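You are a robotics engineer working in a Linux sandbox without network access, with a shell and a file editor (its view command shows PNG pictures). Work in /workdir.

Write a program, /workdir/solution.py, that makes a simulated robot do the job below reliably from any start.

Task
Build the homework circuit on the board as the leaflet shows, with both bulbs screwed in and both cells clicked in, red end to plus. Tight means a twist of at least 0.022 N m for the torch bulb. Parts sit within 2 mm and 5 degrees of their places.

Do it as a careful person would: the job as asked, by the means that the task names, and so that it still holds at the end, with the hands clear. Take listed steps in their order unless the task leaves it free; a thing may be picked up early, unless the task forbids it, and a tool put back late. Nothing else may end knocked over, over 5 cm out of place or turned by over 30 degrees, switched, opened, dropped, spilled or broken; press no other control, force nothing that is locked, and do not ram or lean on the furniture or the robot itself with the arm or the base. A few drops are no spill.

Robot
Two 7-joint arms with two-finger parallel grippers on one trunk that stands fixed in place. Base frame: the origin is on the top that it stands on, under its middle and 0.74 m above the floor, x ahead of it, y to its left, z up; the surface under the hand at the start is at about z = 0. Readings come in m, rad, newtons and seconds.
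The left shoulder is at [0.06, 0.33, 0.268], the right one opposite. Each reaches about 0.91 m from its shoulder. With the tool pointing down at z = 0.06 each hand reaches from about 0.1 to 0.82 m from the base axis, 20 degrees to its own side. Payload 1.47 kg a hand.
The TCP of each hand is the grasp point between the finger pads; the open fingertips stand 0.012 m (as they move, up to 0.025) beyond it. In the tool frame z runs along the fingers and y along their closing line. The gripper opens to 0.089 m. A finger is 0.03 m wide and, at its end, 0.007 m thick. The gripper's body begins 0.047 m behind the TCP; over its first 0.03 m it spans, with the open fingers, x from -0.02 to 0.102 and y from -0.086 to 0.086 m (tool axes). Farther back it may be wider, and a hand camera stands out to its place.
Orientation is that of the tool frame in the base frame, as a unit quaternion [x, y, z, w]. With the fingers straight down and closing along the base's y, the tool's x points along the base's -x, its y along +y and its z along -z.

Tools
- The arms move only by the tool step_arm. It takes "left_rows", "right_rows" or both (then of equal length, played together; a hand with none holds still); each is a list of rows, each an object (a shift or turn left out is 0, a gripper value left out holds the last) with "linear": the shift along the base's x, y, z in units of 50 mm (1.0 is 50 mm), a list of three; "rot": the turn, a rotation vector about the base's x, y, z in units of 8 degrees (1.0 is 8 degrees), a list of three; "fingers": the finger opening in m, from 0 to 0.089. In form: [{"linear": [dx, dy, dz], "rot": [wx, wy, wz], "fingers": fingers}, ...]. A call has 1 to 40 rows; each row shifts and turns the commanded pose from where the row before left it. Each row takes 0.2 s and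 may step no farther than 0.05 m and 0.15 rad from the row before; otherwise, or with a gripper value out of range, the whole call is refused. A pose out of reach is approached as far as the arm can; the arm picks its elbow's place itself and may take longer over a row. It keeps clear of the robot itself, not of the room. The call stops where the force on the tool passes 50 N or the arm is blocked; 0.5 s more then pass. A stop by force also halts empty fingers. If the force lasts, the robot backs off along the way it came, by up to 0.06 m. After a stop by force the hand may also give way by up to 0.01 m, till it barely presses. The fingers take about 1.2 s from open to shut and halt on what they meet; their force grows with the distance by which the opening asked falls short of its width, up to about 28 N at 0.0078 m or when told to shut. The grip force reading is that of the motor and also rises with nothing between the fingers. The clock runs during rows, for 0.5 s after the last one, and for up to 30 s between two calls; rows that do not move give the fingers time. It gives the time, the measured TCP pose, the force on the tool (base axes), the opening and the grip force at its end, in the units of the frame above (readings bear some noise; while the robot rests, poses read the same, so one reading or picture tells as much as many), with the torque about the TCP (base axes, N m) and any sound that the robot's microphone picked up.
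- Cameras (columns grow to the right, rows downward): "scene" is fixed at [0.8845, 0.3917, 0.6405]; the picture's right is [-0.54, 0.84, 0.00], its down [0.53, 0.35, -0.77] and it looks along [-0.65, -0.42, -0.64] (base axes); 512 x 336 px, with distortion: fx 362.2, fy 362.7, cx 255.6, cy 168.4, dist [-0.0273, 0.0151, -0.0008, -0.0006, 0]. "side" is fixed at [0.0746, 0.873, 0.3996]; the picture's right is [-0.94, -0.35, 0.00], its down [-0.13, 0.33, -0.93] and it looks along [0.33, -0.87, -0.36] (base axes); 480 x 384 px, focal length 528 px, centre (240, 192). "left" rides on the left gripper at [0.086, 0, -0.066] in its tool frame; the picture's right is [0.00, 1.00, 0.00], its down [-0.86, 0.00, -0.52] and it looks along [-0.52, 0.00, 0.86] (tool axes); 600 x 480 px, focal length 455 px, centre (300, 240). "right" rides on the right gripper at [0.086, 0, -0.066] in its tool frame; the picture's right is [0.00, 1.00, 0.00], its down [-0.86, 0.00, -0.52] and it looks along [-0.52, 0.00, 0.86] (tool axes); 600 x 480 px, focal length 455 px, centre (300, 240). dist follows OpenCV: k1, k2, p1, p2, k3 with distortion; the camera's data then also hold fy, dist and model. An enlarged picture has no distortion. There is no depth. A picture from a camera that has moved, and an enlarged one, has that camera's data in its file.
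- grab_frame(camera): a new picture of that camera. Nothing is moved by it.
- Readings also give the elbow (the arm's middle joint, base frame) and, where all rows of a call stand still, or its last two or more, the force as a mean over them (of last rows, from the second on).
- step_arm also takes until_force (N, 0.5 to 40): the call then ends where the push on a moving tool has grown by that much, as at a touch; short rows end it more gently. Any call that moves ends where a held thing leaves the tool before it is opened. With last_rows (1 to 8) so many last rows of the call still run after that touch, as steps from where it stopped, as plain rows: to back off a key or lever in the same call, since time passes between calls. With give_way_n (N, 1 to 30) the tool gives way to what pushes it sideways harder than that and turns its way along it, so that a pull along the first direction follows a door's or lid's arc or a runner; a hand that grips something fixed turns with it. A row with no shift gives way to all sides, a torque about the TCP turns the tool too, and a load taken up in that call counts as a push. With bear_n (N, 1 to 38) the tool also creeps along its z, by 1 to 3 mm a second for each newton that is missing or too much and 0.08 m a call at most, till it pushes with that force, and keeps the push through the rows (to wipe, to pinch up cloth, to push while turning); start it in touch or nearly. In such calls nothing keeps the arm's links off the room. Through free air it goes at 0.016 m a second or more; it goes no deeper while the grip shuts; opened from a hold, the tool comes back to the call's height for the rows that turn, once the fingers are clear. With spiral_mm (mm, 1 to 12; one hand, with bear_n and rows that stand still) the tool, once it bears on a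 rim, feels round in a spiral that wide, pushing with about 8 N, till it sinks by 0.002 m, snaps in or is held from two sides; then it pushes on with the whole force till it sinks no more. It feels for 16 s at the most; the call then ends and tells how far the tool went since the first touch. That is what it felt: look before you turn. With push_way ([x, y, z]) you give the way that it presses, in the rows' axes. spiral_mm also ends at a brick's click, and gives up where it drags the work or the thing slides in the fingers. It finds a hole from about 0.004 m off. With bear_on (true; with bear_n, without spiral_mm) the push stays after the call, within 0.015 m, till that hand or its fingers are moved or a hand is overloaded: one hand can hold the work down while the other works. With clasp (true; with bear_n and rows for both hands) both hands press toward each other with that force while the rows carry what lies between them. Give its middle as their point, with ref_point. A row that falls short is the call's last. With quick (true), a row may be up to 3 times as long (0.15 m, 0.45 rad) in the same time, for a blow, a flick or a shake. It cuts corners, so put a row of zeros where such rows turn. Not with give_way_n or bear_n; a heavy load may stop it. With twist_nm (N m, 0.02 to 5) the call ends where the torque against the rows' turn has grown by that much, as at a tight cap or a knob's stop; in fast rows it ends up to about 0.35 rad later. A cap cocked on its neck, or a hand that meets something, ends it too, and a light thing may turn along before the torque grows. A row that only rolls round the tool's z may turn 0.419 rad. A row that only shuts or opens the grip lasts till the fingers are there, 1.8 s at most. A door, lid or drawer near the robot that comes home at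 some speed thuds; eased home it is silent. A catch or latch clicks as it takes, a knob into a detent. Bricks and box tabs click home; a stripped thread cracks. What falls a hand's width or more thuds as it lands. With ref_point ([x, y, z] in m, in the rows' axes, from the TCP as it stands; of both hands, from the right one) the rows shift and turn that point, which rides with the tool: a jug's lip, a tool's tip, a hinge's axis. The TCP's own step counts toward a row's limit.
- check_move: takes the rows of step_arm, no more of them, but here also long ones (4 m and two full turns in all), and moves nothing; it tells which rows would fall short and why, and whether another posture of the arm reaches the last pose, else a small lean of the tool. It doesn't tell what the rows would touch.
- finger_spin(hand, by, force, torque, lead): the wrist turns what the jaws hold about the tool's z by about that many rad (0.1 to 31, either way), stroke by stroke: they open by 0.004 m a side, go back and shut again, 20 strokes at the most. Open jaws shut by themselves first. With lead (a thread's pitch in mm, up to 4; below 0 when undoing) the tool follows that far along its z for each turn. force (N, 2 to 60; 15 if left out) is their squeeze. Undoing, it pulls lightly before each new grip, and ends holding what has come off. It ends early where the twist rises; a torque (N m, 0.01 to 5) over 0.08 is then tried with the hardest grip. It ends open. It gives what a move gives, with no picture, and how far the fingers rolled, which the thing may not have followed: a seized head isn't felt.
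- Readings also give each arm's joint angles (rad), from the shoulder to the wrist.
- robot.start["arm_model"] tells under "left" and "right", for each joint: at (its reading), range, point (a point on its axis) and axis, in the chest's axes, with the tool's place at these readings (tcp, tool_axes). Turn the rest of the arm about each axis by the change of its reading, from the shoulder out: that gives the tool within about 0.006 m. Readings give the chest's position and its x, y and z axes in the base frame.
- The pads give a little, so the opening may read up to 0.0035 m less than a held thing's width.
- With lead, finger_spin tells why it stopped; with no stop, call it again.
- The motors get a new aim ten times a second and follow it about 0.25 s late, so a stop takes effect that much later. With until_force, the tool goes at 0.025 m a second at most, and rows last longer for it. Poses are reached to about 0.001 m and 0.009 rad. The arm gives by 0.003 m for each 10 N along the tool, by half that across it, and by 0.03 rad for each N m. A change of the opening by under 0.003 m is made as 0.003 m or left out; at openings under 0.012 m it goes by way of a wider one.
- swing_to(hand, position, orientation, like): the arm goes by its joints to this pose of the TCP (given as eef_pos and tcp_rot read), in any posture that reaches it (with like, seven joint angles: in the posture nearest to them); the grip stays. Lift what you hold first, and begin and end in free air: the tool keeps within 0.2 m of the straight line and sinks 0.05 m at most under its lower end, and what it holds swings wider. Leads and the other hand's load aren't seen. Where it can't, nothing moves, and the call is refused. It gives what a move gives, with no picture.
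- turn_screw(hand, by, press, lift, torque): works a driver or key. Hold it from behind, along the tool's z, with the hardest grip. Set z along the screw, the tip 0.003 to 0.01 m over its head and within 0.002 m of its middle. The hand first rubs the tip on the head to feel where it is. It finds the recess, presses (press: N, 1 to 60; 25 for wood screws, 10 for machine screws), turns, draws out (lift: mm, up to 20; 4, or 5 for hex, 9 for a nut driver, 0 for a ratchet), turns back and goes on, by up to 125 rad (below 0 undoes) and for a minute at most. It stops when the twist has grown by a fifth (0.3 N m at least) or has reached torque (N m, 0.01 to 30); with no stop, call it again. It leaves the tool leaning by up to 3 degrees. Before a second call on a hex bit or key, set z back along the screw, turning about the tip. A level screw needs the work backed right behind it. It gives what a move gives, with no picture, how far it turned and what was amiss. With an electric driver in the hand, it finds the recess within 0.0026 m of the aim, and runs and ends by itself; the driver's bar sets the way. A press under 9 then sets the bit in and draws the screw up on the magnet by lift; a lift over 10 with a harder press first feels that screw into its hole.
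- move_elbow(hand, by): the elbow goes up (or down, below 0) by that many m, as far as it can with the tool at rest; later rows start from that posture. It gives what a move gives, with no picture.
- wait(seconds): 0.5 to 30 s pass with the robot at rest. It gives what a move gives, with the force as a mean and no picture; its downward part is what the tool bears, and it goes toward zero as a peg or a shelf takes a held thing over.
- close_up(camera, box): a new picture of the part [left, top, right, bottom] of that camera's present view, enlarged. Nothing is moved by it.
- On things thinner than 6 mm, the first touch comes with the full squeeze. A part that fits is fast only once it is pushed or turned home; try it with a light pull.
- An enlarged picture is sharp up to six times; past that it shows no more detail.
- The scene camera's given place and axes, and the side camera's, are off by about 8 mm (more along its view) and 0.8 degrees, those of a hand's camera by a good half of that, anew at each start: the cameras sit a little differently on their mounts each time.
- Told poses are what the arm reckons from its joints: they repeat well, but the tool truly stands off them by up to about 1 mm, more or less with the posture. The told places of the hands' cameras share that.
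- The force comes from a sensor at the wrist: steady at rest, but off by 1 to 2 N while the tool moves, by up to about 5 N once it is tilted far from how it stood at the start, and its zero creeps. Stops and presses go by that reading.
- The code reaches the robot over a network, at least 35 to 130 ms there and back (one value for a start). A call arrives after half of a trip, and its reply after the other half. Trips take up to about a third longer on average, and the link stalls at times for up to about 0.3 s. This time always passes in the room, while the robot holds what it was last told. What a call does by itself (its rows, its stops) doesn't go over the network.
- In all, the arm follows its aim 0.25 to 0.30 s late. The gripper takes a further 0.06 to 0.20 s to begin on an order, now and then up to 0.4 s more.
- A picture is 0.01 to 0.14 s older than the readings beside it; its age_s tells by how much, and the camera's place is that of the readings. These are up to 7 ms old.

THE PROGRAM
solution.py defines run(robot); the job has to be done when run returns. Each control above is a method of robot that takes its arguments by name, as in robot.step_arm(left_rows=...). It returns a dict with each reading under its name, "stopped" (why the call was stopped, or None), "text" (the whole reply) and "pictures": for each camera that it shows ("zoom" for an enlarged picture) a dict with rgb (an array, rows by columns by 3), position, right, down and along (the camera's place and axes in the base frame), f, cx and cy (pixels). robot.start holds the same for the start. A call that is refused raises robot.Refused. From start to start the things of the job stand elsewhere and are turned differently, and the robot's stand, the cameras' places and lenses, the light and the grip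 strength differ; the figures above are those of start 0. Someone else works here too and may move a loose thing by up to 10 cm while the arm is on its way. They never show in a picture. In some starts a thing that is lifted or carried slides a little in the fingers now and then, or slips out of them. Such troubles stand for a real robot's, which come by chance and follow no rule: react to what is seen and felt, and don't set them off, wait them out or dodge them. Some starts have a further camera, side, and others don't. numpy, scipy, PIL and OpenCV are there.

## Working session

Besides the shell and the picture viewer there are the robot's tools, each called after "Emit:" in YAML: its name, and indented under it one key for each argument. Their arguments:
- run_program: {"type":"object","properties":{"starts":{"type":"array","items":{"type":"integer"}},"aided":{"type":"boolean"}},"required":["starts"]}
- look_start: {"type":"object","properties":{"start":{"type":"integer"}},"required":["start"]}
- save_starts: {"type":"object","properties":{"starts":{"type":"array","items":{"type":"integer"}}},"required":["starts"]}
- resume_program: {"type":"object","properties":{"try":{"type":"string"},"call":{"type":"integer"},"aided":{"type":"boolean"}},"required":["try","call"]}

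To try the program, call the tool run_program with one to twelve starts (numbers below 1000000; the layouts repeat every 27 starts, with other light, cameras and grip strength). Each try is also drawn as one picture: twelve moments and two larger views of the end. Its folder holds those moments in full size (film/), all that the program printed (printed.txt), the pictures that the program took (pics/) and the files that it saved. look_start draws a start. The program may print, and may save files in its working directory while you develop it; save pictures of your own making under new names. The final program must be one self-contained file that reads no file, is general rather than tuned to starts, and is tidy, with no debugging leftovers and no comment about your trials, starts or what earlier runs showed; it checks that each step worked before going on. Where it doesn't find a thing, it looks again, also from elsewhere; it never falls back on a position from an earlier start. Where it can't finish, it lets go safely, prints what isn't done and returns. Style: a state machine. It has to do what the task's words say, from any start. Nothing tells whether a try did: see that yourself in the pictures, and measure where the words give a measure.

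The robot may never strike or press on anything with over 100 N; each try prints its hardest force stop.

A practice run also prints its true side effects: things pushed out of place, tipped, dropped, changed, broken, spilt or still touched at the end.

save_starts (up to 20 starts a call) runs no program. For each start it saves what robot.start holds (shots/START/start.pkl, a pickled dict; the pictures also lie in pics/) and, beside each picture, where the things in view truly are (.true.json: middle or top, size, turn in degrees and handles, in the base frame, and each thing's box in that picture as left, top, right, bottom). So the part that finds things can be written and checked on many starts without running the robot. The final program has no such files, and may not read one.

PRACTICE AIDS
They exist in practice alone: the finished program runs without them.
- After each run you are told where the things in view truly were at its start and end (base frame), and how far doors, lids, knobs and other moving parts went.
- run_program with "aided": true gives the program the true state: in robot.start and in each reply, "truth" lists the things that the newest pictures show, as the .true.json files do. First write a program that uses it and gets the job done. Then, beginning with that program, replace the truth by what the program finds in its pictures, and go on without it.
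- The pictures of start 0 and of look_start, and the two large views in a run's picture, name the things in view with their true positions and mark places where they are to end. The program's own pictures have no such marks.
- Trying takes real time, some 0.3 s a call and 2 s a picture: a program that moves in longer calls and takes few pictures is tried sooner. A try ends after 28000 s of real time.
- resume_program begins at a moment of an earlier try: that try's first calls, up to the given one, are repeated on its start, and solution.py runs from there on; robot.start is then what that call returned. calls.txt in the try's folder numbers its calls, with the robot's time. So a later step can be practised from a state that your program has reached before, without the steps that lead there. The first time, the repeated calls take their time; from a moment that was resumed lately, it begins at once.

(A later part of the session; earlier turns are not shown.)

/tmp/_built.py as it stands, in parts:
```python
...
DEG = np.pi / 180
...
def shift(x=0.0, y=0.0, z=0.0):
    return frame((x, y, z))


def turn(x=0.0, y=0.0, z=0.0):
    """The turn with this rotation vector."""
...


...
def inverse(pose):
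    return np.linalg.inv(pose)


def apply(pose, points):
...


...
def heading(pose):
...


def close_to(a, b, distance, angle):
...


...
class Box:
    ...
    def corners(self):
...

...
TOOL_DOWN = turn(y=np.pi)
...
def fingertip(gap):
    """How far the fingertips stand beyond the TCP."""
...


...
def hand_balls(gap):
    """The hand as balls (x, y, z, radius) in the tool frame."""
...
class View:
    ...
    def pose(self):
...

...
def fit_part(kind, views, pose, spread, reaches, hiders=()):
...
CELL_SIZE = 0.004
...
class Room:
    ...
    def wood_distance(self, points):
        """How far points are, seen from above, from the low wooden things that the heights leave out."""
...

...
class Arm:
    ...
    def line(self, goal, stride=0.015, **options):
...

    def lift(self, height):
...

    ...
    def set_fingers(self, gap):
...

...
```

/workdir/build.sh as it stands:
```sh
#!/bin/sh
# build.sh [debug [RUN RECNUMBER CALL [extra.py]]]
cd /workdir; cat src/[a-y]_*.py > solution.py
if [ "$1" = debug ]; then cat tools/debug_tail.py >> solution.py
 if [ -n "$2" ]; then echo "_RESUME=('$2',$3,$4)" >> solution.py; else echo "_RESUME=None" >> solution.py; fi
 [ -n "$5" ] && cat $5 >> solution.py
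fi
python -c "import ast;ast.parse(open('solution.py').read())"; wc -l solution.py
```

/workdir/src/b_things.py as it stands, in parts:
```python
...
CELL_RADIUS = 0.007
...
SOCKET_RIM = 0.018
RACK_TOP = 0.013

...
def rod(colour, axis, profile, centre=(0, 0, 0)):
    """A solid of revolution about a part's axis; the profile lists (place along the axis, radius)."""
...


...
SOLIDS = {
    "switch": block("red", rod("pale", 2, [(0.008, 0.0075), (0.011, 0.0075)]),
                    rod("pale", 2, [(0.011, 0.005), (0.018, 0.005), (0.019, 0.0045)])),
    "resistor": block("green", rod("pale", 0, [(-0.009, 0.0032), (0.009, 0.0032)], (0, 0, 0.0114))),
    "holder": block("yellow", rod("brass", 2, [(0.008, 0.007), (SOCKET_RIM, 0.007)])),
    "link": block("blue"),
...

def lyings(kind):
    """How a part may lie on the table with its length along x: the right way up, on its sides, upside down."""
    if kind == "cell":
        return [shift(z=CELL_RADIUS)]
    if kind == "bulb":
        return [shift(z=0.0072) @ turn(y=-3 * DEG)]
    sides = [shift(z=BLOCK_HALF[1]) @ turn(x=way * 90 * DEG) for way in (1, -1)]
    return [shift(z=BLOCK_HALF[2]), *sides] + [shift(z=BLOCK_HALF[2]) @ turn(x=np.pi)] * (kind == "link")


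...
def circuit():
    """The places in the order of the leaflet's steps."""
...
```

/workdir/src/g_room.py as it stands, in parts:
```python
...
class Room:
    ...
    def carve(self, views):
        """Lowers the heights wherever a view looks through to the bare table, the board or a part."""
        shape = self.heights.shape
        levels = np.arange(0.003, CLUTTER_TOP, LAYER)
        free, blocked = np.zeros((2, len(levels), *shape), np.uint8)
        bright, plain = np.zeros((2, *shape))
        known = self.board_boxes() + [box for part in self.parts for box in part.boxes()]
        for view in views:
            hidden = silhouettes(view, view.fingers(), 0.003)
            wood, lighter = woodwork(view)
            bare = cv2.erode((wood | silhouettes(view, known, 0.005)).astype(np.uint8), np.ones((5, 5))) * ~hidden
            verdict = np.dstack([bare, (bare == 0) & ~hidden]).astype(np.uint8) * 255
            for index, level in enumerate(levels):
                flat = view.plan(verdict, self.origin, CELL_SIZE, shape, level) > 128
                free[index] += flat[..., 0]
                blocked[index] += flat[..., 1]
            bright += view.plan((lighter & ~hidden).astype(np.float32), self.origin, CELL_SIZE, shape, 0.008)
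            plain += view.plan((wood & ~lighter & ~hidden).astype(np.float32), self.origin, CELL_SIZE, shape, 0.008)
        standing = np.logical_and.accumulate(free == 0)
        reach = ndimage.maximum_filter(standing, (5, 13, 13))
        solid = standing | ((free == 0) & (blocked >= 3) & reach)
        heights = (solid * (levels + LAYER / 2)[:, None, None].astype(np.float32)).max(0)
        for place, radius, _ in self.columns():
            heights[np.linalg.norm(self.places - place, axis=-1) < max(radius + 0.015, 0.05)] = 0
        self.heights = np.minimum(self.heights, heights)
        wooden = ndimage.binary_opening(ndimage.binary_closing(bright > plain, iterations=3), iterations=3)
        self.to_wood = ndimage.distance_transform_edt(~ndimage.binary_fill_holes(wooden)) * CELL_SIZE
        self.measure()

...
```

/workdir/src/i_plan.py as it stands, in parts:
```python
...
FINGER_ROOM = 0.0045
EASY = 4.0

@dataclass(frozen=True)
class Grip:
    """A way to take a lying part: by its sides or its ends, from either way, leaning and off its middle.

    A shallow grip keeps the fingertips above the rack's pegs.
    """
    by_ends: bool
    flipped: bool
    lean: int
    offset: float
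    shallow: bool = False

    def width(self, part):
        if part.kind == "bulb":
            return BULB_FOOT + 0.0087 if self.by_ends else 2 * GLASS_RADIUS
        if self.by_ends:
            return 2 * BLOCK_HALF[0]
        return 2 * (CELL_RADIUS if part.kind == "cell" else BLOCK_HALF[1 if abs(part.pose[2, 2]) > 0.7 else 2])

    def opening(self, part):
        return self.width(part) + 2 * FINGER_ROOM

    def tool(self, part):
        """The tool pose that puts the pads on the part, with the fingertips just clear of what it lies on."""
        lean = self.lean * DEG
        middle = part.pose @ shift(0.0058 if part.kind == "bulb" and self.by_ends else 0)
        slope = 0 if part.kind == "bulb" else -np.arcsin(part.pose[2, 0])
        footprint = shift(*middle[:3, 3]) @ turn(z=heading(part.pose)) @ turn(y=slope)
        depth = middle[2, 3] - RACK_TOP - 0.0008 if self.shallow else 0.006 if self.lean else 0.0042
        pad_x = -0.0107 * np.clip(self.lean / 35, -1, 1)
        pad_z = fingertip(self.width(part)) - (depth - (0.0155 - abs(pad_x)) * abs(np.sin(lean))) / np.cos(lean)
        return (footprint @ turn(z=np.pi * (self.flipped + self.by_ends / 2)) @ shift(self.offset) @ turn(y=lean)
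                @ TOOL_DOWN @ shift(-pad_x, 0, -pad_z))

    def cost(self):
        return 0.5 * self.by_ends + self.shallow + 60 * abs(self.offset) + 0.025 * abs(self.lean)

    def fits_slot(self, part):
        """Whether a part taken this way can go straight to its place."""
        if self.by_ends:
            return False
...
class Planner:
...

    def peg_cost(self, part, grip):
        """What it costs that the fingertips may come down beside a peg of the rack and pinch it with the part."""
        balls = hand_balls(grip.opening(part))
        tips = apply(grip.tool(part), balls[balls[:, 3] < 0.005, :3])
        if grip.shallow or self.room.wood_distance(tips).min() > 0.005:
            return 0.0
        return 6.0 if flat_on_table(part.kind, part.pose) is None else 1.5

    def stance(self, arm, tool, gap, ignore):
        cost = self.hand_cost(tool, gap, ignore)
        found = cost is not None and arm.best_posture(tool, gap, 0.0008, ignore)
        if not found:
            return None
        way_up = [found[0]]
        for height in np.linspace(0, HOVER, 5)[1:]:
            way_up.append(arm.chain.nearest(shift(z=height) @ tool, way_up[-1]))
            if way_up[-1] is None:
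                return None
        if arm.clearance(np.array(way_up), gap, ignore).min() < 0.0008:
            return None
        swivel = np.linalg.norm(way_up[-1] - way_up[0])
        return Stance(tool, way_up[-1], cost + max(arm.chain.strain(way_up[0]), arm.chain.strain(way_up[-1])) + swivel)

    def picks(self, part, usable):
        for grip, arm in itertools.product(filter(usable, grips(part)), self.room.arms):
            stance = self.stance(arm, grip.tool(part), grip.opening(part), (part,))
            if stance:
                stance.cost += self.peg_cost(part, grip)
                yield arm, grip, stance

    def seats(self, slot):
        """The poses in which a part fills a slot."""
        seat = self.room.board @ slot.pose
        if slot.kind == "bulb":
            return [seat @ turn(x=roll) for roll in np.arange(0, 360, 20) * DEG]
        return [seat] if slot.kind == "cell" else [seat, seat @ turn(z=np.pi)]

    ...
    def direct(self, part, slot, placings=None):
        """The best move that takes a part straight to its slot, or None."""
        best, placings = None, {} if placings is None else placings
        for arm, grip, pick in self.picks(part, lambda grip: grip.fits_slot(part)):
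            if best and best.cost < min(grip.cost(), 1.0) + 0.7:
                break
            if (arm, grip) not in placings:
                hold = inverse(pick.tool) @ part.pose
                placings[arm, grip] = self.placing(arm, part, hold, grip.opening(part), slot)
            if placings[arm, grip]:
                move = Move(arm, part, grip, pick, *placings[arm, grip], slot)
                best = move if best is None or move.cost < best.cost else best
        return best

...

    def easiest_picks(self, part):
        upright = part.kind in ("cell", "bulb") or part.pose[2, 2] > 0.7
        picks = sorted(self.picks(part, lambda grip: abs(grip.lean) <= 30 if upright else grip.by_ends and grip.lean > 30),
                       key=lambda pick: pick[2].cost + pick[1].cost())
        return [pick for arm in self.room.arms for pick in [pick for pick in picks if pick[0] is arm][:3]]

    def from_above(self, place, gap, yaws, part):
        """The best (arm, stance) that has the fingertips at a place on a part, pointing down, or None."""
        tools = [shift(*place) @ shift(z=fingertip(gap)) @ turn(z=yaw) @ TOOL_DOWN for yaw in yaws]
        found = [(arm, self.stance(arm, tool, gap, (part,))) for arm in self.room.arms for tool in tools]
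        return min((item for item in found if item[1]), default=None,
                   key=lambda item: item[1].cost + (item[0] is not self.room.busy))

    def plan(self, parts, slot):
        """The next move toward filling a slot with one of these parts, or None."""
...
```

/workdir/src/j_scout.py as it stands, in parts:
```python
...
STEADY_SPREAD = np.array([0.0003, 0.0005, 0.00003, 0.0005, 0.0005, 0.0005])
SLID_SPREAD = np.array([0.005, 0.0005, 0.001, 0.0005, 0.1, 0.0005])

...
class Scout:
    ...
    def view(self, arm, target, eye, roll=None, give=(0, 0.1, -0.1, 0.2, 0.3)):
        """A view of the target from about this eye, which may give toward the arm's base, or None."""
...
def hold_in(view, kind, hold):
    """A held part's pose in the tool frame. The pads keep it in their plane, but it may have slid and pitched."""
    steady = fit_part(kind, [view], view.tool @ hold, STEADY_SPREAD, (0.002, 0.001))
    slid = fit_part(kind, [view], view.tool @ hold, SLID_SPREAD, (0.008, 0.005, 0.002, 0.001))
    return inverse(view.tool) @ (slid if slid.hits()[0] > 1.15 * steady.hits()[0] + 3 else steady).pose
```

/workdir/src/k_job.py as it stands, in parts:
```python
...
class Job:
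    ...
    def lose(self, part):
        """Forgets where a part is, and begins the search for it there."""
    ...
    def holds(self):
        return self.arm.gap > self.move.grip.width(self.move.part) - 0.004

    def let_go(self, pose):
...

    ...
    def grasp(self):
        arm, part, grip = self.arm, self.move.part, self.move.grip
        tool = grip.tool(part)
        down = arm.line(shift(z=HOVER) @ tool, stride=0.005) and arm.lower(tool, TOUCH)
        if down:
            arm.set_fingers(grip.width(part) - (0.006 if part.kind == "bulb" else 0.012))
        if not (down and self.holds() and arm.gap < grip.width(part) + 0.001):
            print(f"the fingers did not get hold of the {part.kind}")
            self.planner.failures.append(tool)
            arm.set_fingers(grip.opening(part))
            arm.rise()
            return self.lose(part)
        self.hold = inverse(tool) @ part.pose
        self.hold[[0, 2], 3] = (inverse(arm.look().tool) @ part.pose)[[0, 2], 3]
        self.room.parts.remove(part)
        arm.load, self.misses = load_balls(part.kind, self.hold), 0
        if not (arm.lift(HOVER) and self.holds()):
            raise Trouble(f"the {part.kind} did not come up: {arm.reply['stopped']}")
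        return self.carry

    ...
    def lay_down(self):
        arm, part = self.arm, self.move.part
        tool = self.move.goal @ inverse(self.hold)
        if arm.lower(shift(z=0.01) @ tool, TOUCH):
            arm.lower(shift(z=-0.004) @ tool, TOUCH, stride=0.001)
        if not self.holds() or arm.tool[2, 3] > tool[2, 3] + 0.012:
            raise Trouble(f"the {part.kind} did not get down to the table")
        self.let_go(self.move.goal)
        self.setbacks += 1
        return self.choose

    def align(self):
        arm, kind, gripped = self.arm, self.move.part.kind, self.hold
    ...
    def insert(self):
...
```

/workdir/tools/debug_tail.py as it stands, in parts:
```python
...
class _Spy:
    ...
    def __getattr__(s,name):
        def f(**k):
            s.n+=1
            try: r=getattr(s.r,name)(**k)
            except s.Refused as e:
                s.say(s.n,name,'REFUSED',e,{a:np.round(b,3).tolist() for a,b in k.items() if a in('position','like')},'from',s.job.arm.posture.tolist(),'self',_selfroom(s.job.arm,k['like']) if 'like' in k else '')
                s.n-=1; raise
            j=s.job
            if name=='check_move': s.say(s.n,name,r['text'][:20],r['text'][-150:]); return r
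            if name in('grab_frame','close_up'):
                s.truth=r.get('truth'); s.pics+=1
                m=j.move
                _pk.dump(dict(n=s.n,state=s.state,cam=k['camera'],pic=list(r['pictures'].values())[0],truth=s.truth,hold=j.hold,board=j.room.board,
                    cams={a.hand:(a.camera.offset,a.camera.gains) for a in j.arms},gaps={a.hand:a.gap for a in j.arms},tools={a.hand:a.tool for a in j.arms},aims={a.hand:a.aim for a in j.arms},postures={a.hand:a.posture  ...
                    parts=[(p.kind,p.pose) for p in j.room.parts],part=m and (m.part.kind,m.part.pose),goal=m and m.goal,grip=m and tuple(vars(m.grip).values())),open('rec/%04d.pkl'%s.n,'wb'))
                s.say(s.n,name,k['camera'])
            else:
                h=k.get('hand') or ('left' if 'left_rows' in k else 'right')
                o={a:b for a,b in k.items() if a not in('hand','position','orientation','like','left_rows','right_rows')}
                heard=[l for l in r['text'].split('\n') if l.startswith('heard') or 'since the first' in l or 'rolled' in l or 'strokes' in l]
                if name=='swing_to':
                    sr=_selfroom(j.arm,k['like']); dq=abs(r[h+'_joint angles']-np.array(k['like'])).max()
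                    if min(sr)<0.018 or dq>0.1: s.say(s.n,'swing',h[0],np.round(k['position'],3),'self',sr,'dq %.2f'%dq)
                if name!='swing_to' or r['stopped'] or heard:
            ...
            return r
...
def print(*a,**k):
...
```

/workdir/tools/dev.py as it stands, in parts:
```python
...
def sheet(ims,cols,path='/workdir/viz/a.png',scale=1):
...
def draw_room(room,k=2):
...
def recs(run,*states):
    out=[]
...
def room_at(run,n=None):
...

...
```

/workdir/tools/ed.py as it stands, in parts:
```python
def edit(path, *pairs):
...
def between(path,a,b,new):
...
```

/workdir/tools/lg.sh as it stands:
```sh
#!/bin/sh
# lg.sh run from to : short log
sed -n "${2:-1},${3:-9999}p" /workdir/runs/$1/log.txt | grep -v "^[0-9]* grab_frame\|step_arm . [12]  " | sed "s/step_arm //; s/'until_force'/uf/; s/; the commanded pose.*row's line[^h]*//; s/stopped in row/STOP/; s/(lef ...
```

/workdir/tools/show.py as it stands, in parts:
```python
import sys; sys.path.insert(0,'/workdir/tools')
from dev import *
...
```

View /workdir/viz/a.png

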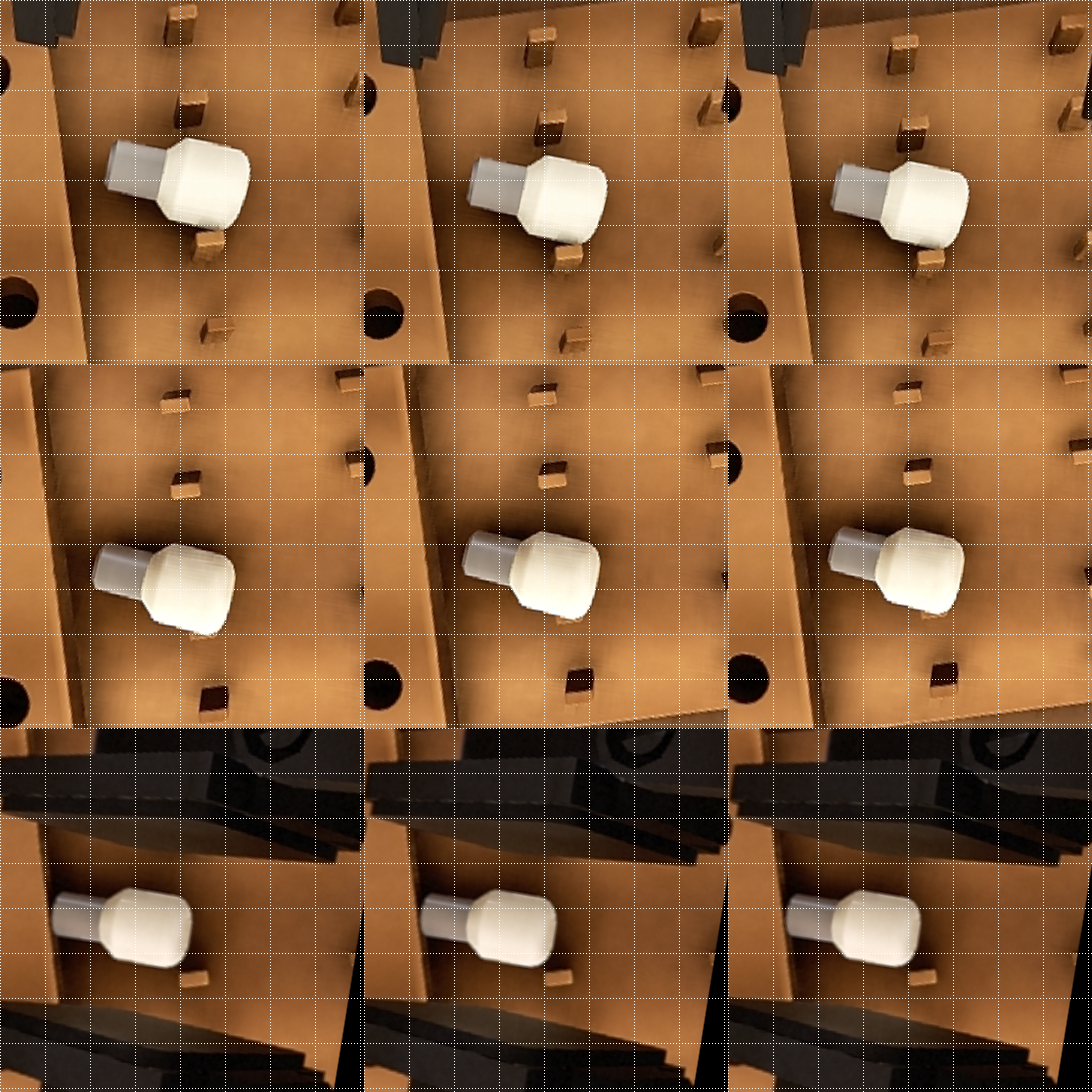

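```bash
cd /workdir && cat tools/ed.py
cat > /tmp/e.py <<'E'
import sys; sys.path.insert(0,'/workdir/tools')
from ed import *
between('i_plan.py','@dataclass(frozen=True)\nclass Grip:','@dataclass\nclass Stance:','''@dataclass(frozen=True)
class Grip:
    """A way to take a lying part: the hand's yaw against it and its lean, in degrees, and how far it is off the middle.

    At a yaw of 0 or 180 the pads meet the part's sides, at 90 or 270 its ends; other yaws serve in narrow places.
    A shallow grip keeps the fingertips above the rack's pegs.
    """
    yaw: int
    lean: int = 0
    offset: float = 0.0
    shallow: bool = False

    @property
    def askew(self):
        return self.yaw % 90 != 0

    def footprint(self, part):
        slope = 0 if part.kind == "bulb" else -np.arcsin(part.pose[2, 0])
        return shift(*part.pose[:3, 3]) @ turn(z=heading(part.pose)) @ turn(y=slope) @ turn(z=self.yaw * DEG)

    def span(self, part):
        """From where to where the part reaches along the fingers' closing line."""
        across = apply(inverse(self.footprint(part)) @ part.pose, BODIES[part.kind])[:, 1]
        return np.array([across.min(), across.max()])

    def width(self, part):
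        return np.ptp(self.span(part))

    def least_width(self, part):
        """The part's width once it has settled between the pads."""
        return (Grip(0) if self.askew else self).width(part)

    def opening(self, part):
        return self.width(part) + 2 * FINGER_ROOM

    def tool(self, part):
        """The tool pose that puts the pads on the part, with the fingertips just clear of what it lies on."""
        lean = self.lean * DEG
        depth = part.pose[2, 3] - PEG_TOP - 0.001 if self.shallow else 0.006 if self.lean else 0.0042
        pad_x = -0.0107 * np.clip(self.lean / 35, -1, 1)
        pad_z = fingertip(self.width(part)) - (depth - (0.0155 - abs(pad_x)) * abs(np.sin(lean))) / np.cos(lean)
        return (self.footprint(part) @ shift(self.offset, self.span(part).mean()) @ turn(y=lean) @ TOOL_DOWN
                @ shift(-pad_x, 0, -pad_z))

    def cost(self):
        return 0.5 * (self.yaw % 180 != 0) + self.askew + self.shallow + 60 * abs(self.offset) + 0.025 * abs(self.lean)

    def fits_slot(self, part):
        """Whether a part taken this way can go straight to its place."""
        if self.yaw % 180 or self.shallow:
            return False
        if part.kind == "bulb":
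            return self.lean >= 50
        if part.kind == "cell":
            return self.lean == 0 and abs(self.offset) < 0.008
        return part.pose[2, 2] > 0.9 and abs(self.offset) < 0.008


def combine(yaws, leans, offsets=(0.0,), shallow=False):
    return [Grip(*choice, shallow) for choice in itertools.product(yaws, leans, offsets)]


ROLLING_GRIPS = combine((90, 270), (45,))
ROUGH_GRIPS = combine(range(0, 360, 15), (0, 20, -20, 35, -35, 50, -50), (0.0, 0.007, -0.007))


def square_grips(part):
    sides, ends, leans = (0, 180), (90, 270), (0, 15, -15, 30, -30)
    if part.kind == "bulb":
        found = combine(sides, leans) + combine(sides, (0,), (0.009, -0.009)) + combine((180,), (55, 50, 60))
    else:
        found = combine(sides, leans, (0.0, 0.006, -0.006, 0.014, -0.014))
    found += combine(ends, leans) + combine(ends, (0,), (0.006, -0.006, 0.011, -0.011))
    if abs(part.pose[2, 3] - PEG_TOP) < 0.003:
        found += combine(sides, (0,), (0.0, 0.007, -0.007), shallow=True)
    return sorted(found, key=Grip.cost)


''')
between('i_plan.py','    def peg_cost(','    def stance(','''    def wood_cost(self, tool, gap):
        """What it costs that the fingertips may come down on low woodwork, or pinch a peg along with the part."""
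        balls = hand_balls(gap)
        tips = apply(tool, balls[balls[:, 3] < 0.005, :3])
        near = np.interp(self.room.wood_distance(tips), (0, 0.008), (1, 0)) * (tips[:, 2] < PEG_TOP + 0.003)
        return 2 * near.max() + 12 * near.mean()

''')
between('i_plan.py','    def picks(','    def seats(','''    def picks(self, part, grips):
        for grip in grips:
            tool, gap = grip.tool(part), grip.opening(part)
            for arm in self.room.arms:
                stance = self.stance(arm, tool, gap, (part,))
                if stance:
                    stance.cost += self.wood_cost(tool, gap)
                    yield arm, grip, stance

''')
edit('i_plan.py',('self.picks(part, lambda grip: grip.fits_slot(part)):','self.picks(part, [grip for grip in square_grips(part) if grip.fits_slot(part)]):'))
between('i_plan.py','    def easiest_picks(','    def from_above(','''    def easiest_picks(self, part):
        """Each arm's best ways to take a part up and lay it down again; a tipped block is rolled upright on the way."""
        def cost(pick):
            return pick[2].cost + pick[1].cost()

        if part.kind in ("cell", "bulb") or part.pose[2, 2] > 0.7:
            picks = list(self.picks(part, [grip for grip in square_grips(part) if abs(grip.lean) <= 30]))
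            if min(map(cost, picks), default=np.inf) > EASY:
                picks += self.picks(part, ROUGH_GRIPS)
        else:
            picks = list(self.picks(part, ROLLING_GRIPS))
        return [pick for arm in self.room.arms for pick in sorted((pick for pick in picks if pick[0] is arm), key=cost)[:3]]

''')
edit('b_things.py',('RACK_TOP = 0.013','PEG_TOP = 0.011'),
('''def lyings(kind):''','''# The points of each part that the pads may meet.
BODIES = {kind: solids[0].points for kind, solids in SOLIDS.items()}
BODIES["cell"] = rod("blue", 0, [(-0.025, CELL_RADIUS), (0.025, CELL_RADIUS)]).points
BODIES["bulb"] = np.concatenate([solid.points for solid in SOLIDS["bulb"]])


def lyings(kind):'''))
edit('j_scout.py',('SLID_SPREAD = np.array([0.005, 0.0005, 0.001, 0.0005, 0.1, 0.0005])','SLID_SPREAD = np.array([0.003, 0.0005, 0.002, 0.0005, 0.03, 0.0005])'),
('''    slid = fit_part(kind, [view], view.tool @ hold, SLID_SPREAD, (0.008, 0.005, 0.002, 0.001))''',
'''    spread = np.append(SLID_SPREAD[:3], STEADY_SPREAD[3:]) if kind == "bulb" else SLID_SPREAD
    slid = fit_part(kind, [view], view.tool @ hold, spread, (0.008, 0.005, 0.002, 0.001))'''))
edit('k_job.py',('self.move.grip.width(self.move.part) - 0.004','self.move.grip.least_width(self.move.part) - 0.004'),
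('''        if down:
            arm.set_fingers(grip.width(part) - (0.006''','''        if not down and close_to(arm.tool, tool, 0.0015, 3 * DEG):
            down = arm.lift(0.0007)
        if down:
            arm.set_fingers(grip.least_width(part) - (0.006'''),
('''        self.let_go(self.move.goal)
        self.setbacks += 1
''','''        self.let_go(self.move.goal)
        if self.move.grip.askew:
            return self.lose(part)
        self.setbacks += 1
'''))
E
python /tmp/e.py; cat > tools/planall.py <<'E'
import sys; sys.path.insert(0,'/workdir/tools')
from dev import *
def show(m): return 'NONE' if m is None else '%s%s(%d,%d,%.0f%s)%.1f'%('' if m.slot else 'T:',m.arm.hand[0],m.grip.yaw,m.grip.lean,m.grip.offset*1000,'s'*m.grip.shallow,m.cost)
for run in sys.argv[1:]:
    n=recs(run,'approach')[0]['n']; room=room_at(run,n); P=Planner(room); slots=circuit(); t=time.time(); o=[]
    for sl in slots:
        for k in range(4):
            loose=[p for p in room.parts if p.kind==sl.kind and p not in [s.part for s in slots]]
            t1=time.time(); m=P.plan(loose,sl)
            if m is None or not m.slot or m.cost>3: o.append(sl.kind[:4]+' '+show(m)+('' if time.time()-t1<5 else '[%.0fs]'%(time.time()-t1)))
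            if m is None: break
            m.part.pose=m.goal
            if m.slot: sl.part=m.part; break
    print(run,'%.0fs'%(time.time()-t),'; '.join(o),flush=True)
E
(python tools/planall.py 017_start{1,2,3,4,5,6} > /tmp/p1.txt 2>&1 &  python tools/planall.py 017_start{7,8,9,10,11,12} > /tmp/p2.txt 2>&1; wait); cat /tmp/p1.txt /tmp/p2.txt
```

```text
def edit(path, *pairs):
    path='/workdir/src/'+path; s=open(path).read()
    for a,b in pairs:
        assert s.count(a)==1,(path,s.count(a),a)
        s=s.replace(a,b)
    open(path,'w').write(s)
def between(path,a,b,new):
    path='/workdir/src/'+path; s=open(path).read(); i=s.index(a); j=s.index(b,i) if b else len(s); open(path,'w').write(s[:i]+new+s[j:])
017_start1 35s swit l(0,30,0)3.1; hold T:l(90,-35,-7)6.0[15s]; cell l(0,0,0)4.2[5s]; bulb l(180,60,0)3.4; bulb T:r(180,0,0)0.7
017_start2 9s swit r(0,-15,0)3.5; hold T:l(270,-30,0)2.0; link l(180,-30,0)3.8; bulb T:l(0,0,0)0.7
017_start3 17s cell r(0,0,0)4.4; bulb T:l(315,-20,0)2.8[9s]; bulb T:l(270,0,0)0.9; bulb l(180,50,0)3.0
017_start4 11s swit l(180,-30,6)3.0; cell r(0,0,6)3.2; cell T:l(270,30,0)1.5; bulb l(180,50,0)3.5; bulb T:l(180,0,0)0.6
017_start5 21s link T:r(270,0,6)3.5; cell T:r(0,-15,-6)2.2; bulb T:l(300,0,7)1.5; bulb T:r(210,-20,0)3.4[9s]
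017_start6 21s hold T:l(270,-15,0)1.4; link l(180,30,0)3.8; cell T:l(90,15,0)1.3; cell T:l(90,-30,0)2.1; bulb T:l(0,-15,0)1.9; bulb T:r(120,-20,0)2.8[5s]
017_start7 16s link T:r(90,-30,0)1.6; cell T:l(180,-15,0)2.4; bulb T:r(180,0,-9)2.2; bulb T:r(0,0,9)4.7[6s]
017_start8 11s bulb T:l(0,0,-9)1.5
017_start9 30s hold T:l(255,-35,-7)3.9; link T:r(270,30,0)1.9; link T:l(90,-20,0)4.8; cell T:l(90,-15,0)1.9; cell T:l(90,0,0)0.9; bulb T:l(0,0,0)0.8; bulb T:r(180,35,-7)4.1[10s]
017_start10 18s link l(0,30,6)3.8; cell T:r(90,0,0)1.1; bulb T:l(45,-20,-7)3.3[5s]; bulb T:l(270,0,11)1.4
017_start11 19s resi l(0,30,0)3.2; cell T:l(270,-15,0)1.4; bulb T:l(0,0,0)0.7; bulb T:l(240,-35,0)3.6[9s]
017_start12 13s hold T:l(30,50,7)2.5; link l(180,-15,-6)3.8; link T:r(135,-20,7)1.6; cell r(0,0,0)4.5; bulb r(180,50,0)3.5; bulb r(180,60,0)4.9
```

```bash
cd /workdir && cat > /tmp/t.py <<'E'
import sys; sys.path.insert(0,'/workdir/tools')
from dev import *
def show(m): return 'NONE' if m is None else '%s%s(%d,%d,%.0f%s)%.1f'%('' if m.slot else 'T:',m.arm.hand[0],m.grip.yaw,m.grip.lean,m.grip.offset*1000,'s'*m.grip.shallow,m.cost)
for run,near in (('017_start4',(0.338,-0.35)),('017_start3',None),('017_start11',None),('017_start12',None)):
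    n=recs(run,'approach')[0]['n']; room=room_at(run,n); P=Planner(room)
    for p in room.parts:
        if p.kind=='bulb' or (run=='017_start12' and p.kind in('holder','link') and np.linalg.norm(p.pose[:2,3])<0.35):
            pk=sorted(P.picks(p,[g for g in square_grips(p) if abs(g.lean)<=30]),key=lambda k:k[2].cost+k[1].cost())
            print(run,p.kind,p.pose[:3,3],'wood %.3f'%room.wood_distance(p.pose[None,:3,3])[0],[ '%s(%d,%d,%.0f%s)%.1f/w%.1f'%(a.hand[0],g.yaw,g.lean,g.offset*1000,'s'*g.shallow,s.cost+g.cost(),P.wood_cost(s.tool,g.opening(p))) for a,g,s in pk[:4]])
E
python /tmp/t.py
```

```text
017_start4 bulb [ 0.306 -0.257  0.007] wood 0.036 ['l(180,0,0)0.3/w0.0', 'l(0,0,0)0.3/w0.0', 'l(90,0,0)0.7/w0.0', 'l(270,0,0)0.7/w0.0']
017_start4 bulb [ 0.34  -0.344  0.012] wood 0.017 ['r(0,0,0s)1.9/w0.0', 'r(180,0,0s)1.9/w0.0', 'r(0,0,-7s)2.3/w0.0', 'r(180,0,7s)2.3/w0.0']
017_start3 bulb [ 0.2   -0.211  0.007] wood 0.178 ['l(0,-30,0)2.7/w0.0', 'r(0,-30,0)2.7/w0.0', 'r(0,0,9)4.3/w0.0']
017_start3 bulb [ 0.435 -0.221  0.007] wood 0.044 ['l(270,0,0)0.8/w0.0', 'l(270,-15,0)1.4/w0.0', 'l(270,0,6)1.6/w0.0', 'l(90,30,0)1.8/w0.0']
017_start11 bulb [ 0.458 -0.135  0.007] wood 0.138 ['l(0,0,0)0.4/w0.0', 'r(0,0,0)0.5/w0.0', 'l(270,0,0)0.7/w0.0', 'l(90,0,0)0.7/w0.0']
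017_start11 bulb [ 0.107 -0.235  0.007] wood 0.252 ['r(180,-30,0)5.5/w0.0']
017_start12 link [0.11  0.181 0.008] wood 0.254 ['r(180,-15,0)0.8/w0.0', 'r(180,-15,6)1.2/w0.0', 'r(180,-15,-6)1.2/w0.0', 'r(180,-15,14)1.7/w0.0']
017_start12 link [ 0.076 -0.055  0.008] wood 0.134 ['l(180,-15,-6)3.3/w0.0', 'r(180,-30,-6)4.7/w0.0', 'r(180,-30,-14)4.8/w0.0', 'r(180,-15,-6)5.4/w0.0']
017_start12 link [0.017 0.192 0.008] wood 0.271 ['l(180,30,14)5.8/w0.0', 'l(0,30,6)6.7/w0.0', 'l(0,30,-6)6.8/w0.0', 'l(0,30,14)6.9/w0.0']
017_start12 bulb [ 0.104 -0.208  0.007] wood 0.036 ['l(90,-30,0)2.8/w0.4', 'r(90,-30,0)3.4/w0.4']
017_start12 bulb [ 0.43  -0.209  0.007] wood 0.042 ['l(180,0,0)0.3/w0.0', 'l(90,0,0)0.6/w0.0', 'l(180,0,9)0.9/w0.0', 'l(180,0,-9)0.9/w0.0']
```

```bash
cd /workdir && cat > /tmp/t.py <<'E'
import sys; sys.path.insert(0,'/workdir/tools')
from dev import *
ims=[]
for st in range(1,13):
    run='017_start%d'%st; R=recs(run,'survey'); room=room_at(run,recs(run,'approach')[0]['n'])
    T=[x for r in R for x in r['truth'] or [] if 'rack' in x['name']]
    im=draw_room(room,2)
    if T:
        b=Box(shift(*T[0]['centre'])@turn(z=T[0]['yaw']*DEG),np.array(T[0]['size'])/2)
        px=np.array(im.shape[1::-1])-(((b.corners()[:,:2]-room.origin)/CELL_SIZE+.5)*2)[:,::-1]
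        cv2.polylines(im,[cv2.convexHull(px.round().astype(np.int32))],True,(255,0,255),1)
    im=np.ascontiguousarray(im[130:450,140:660]); cv2.putText(im,str(st),(2,16),0,0.6,(255,255,0),2); ims.append(im)
sheet(ims,3,scale=0.9)
E
python /tmp/t.py
```

```text
(no output)
```

View /workdir/viz/a.png

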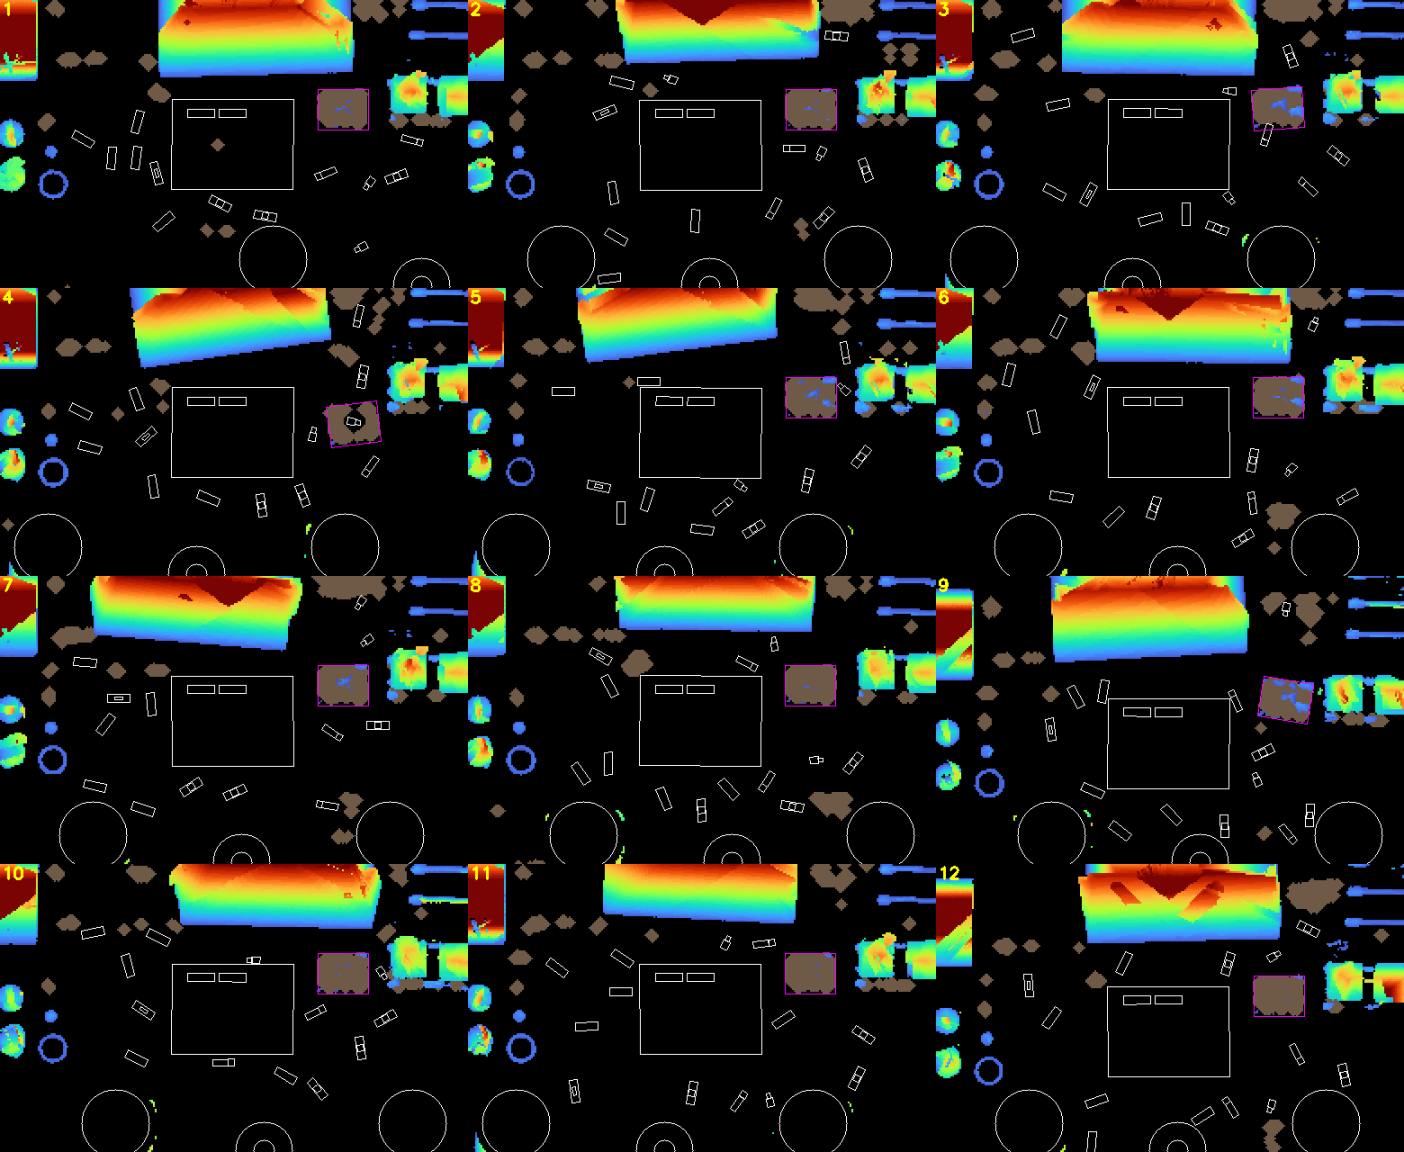

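```bash
cd /workdir && cat > /tmp/e.py <<'E'
import sys; sys.path.insert(0,'/workdir/tools')
from ed import *
edit('g_room.py',('''        wooden = ndimage.binary_opening(ndimage.binary_closing(bright > plain, iterations=3), iterations=3)
        self.to_wood = ndimage.distance_transform_edt(~ndimage.binary_fill_holes(wooden)) * CELL_SIZE
''','''        wooden = ndimage.binary_fill_holes(ndimage.binary_closing(bright > plain, iterations=3))
        self.to_wood = ndimage.distance_transform_edt(~ndimage.binary_opening(wooden, iterations=3)) * CELL_SIZE
'''))
edit('i_plan.py',('abs(part.pose[2, 3] - PEG_TOP) < 0.003','abs(part.pose[2, 3] - PEG_TOP - 0.002) < 0.0025'),
('+ self.askew + self.shallow +','+ self.shallow +'),
('stance.cost += self.wood_cost(tool, gap)','stance.cost += self.wood_cost(tool, gap) + 2 * grip.askew'))
E
python /tmp/e.py; sed -i "s/grip=m and tuple(vars(m.grip).values())/grip=m and tuple(vars(m.grip).values())/" tools/debug_tail.py; sed -i 's/s\/Grip(by_ends=\/G(\/; s\/flipped=\/\/;/s\/Grip(yaw=\/G(\/; s\/lean=\/\/; s\/offset=\/\/; s\/, shallow=False\/\/;/' tools/lg.sh; ./build.sh debug
```

```text
2038 solution.py
```

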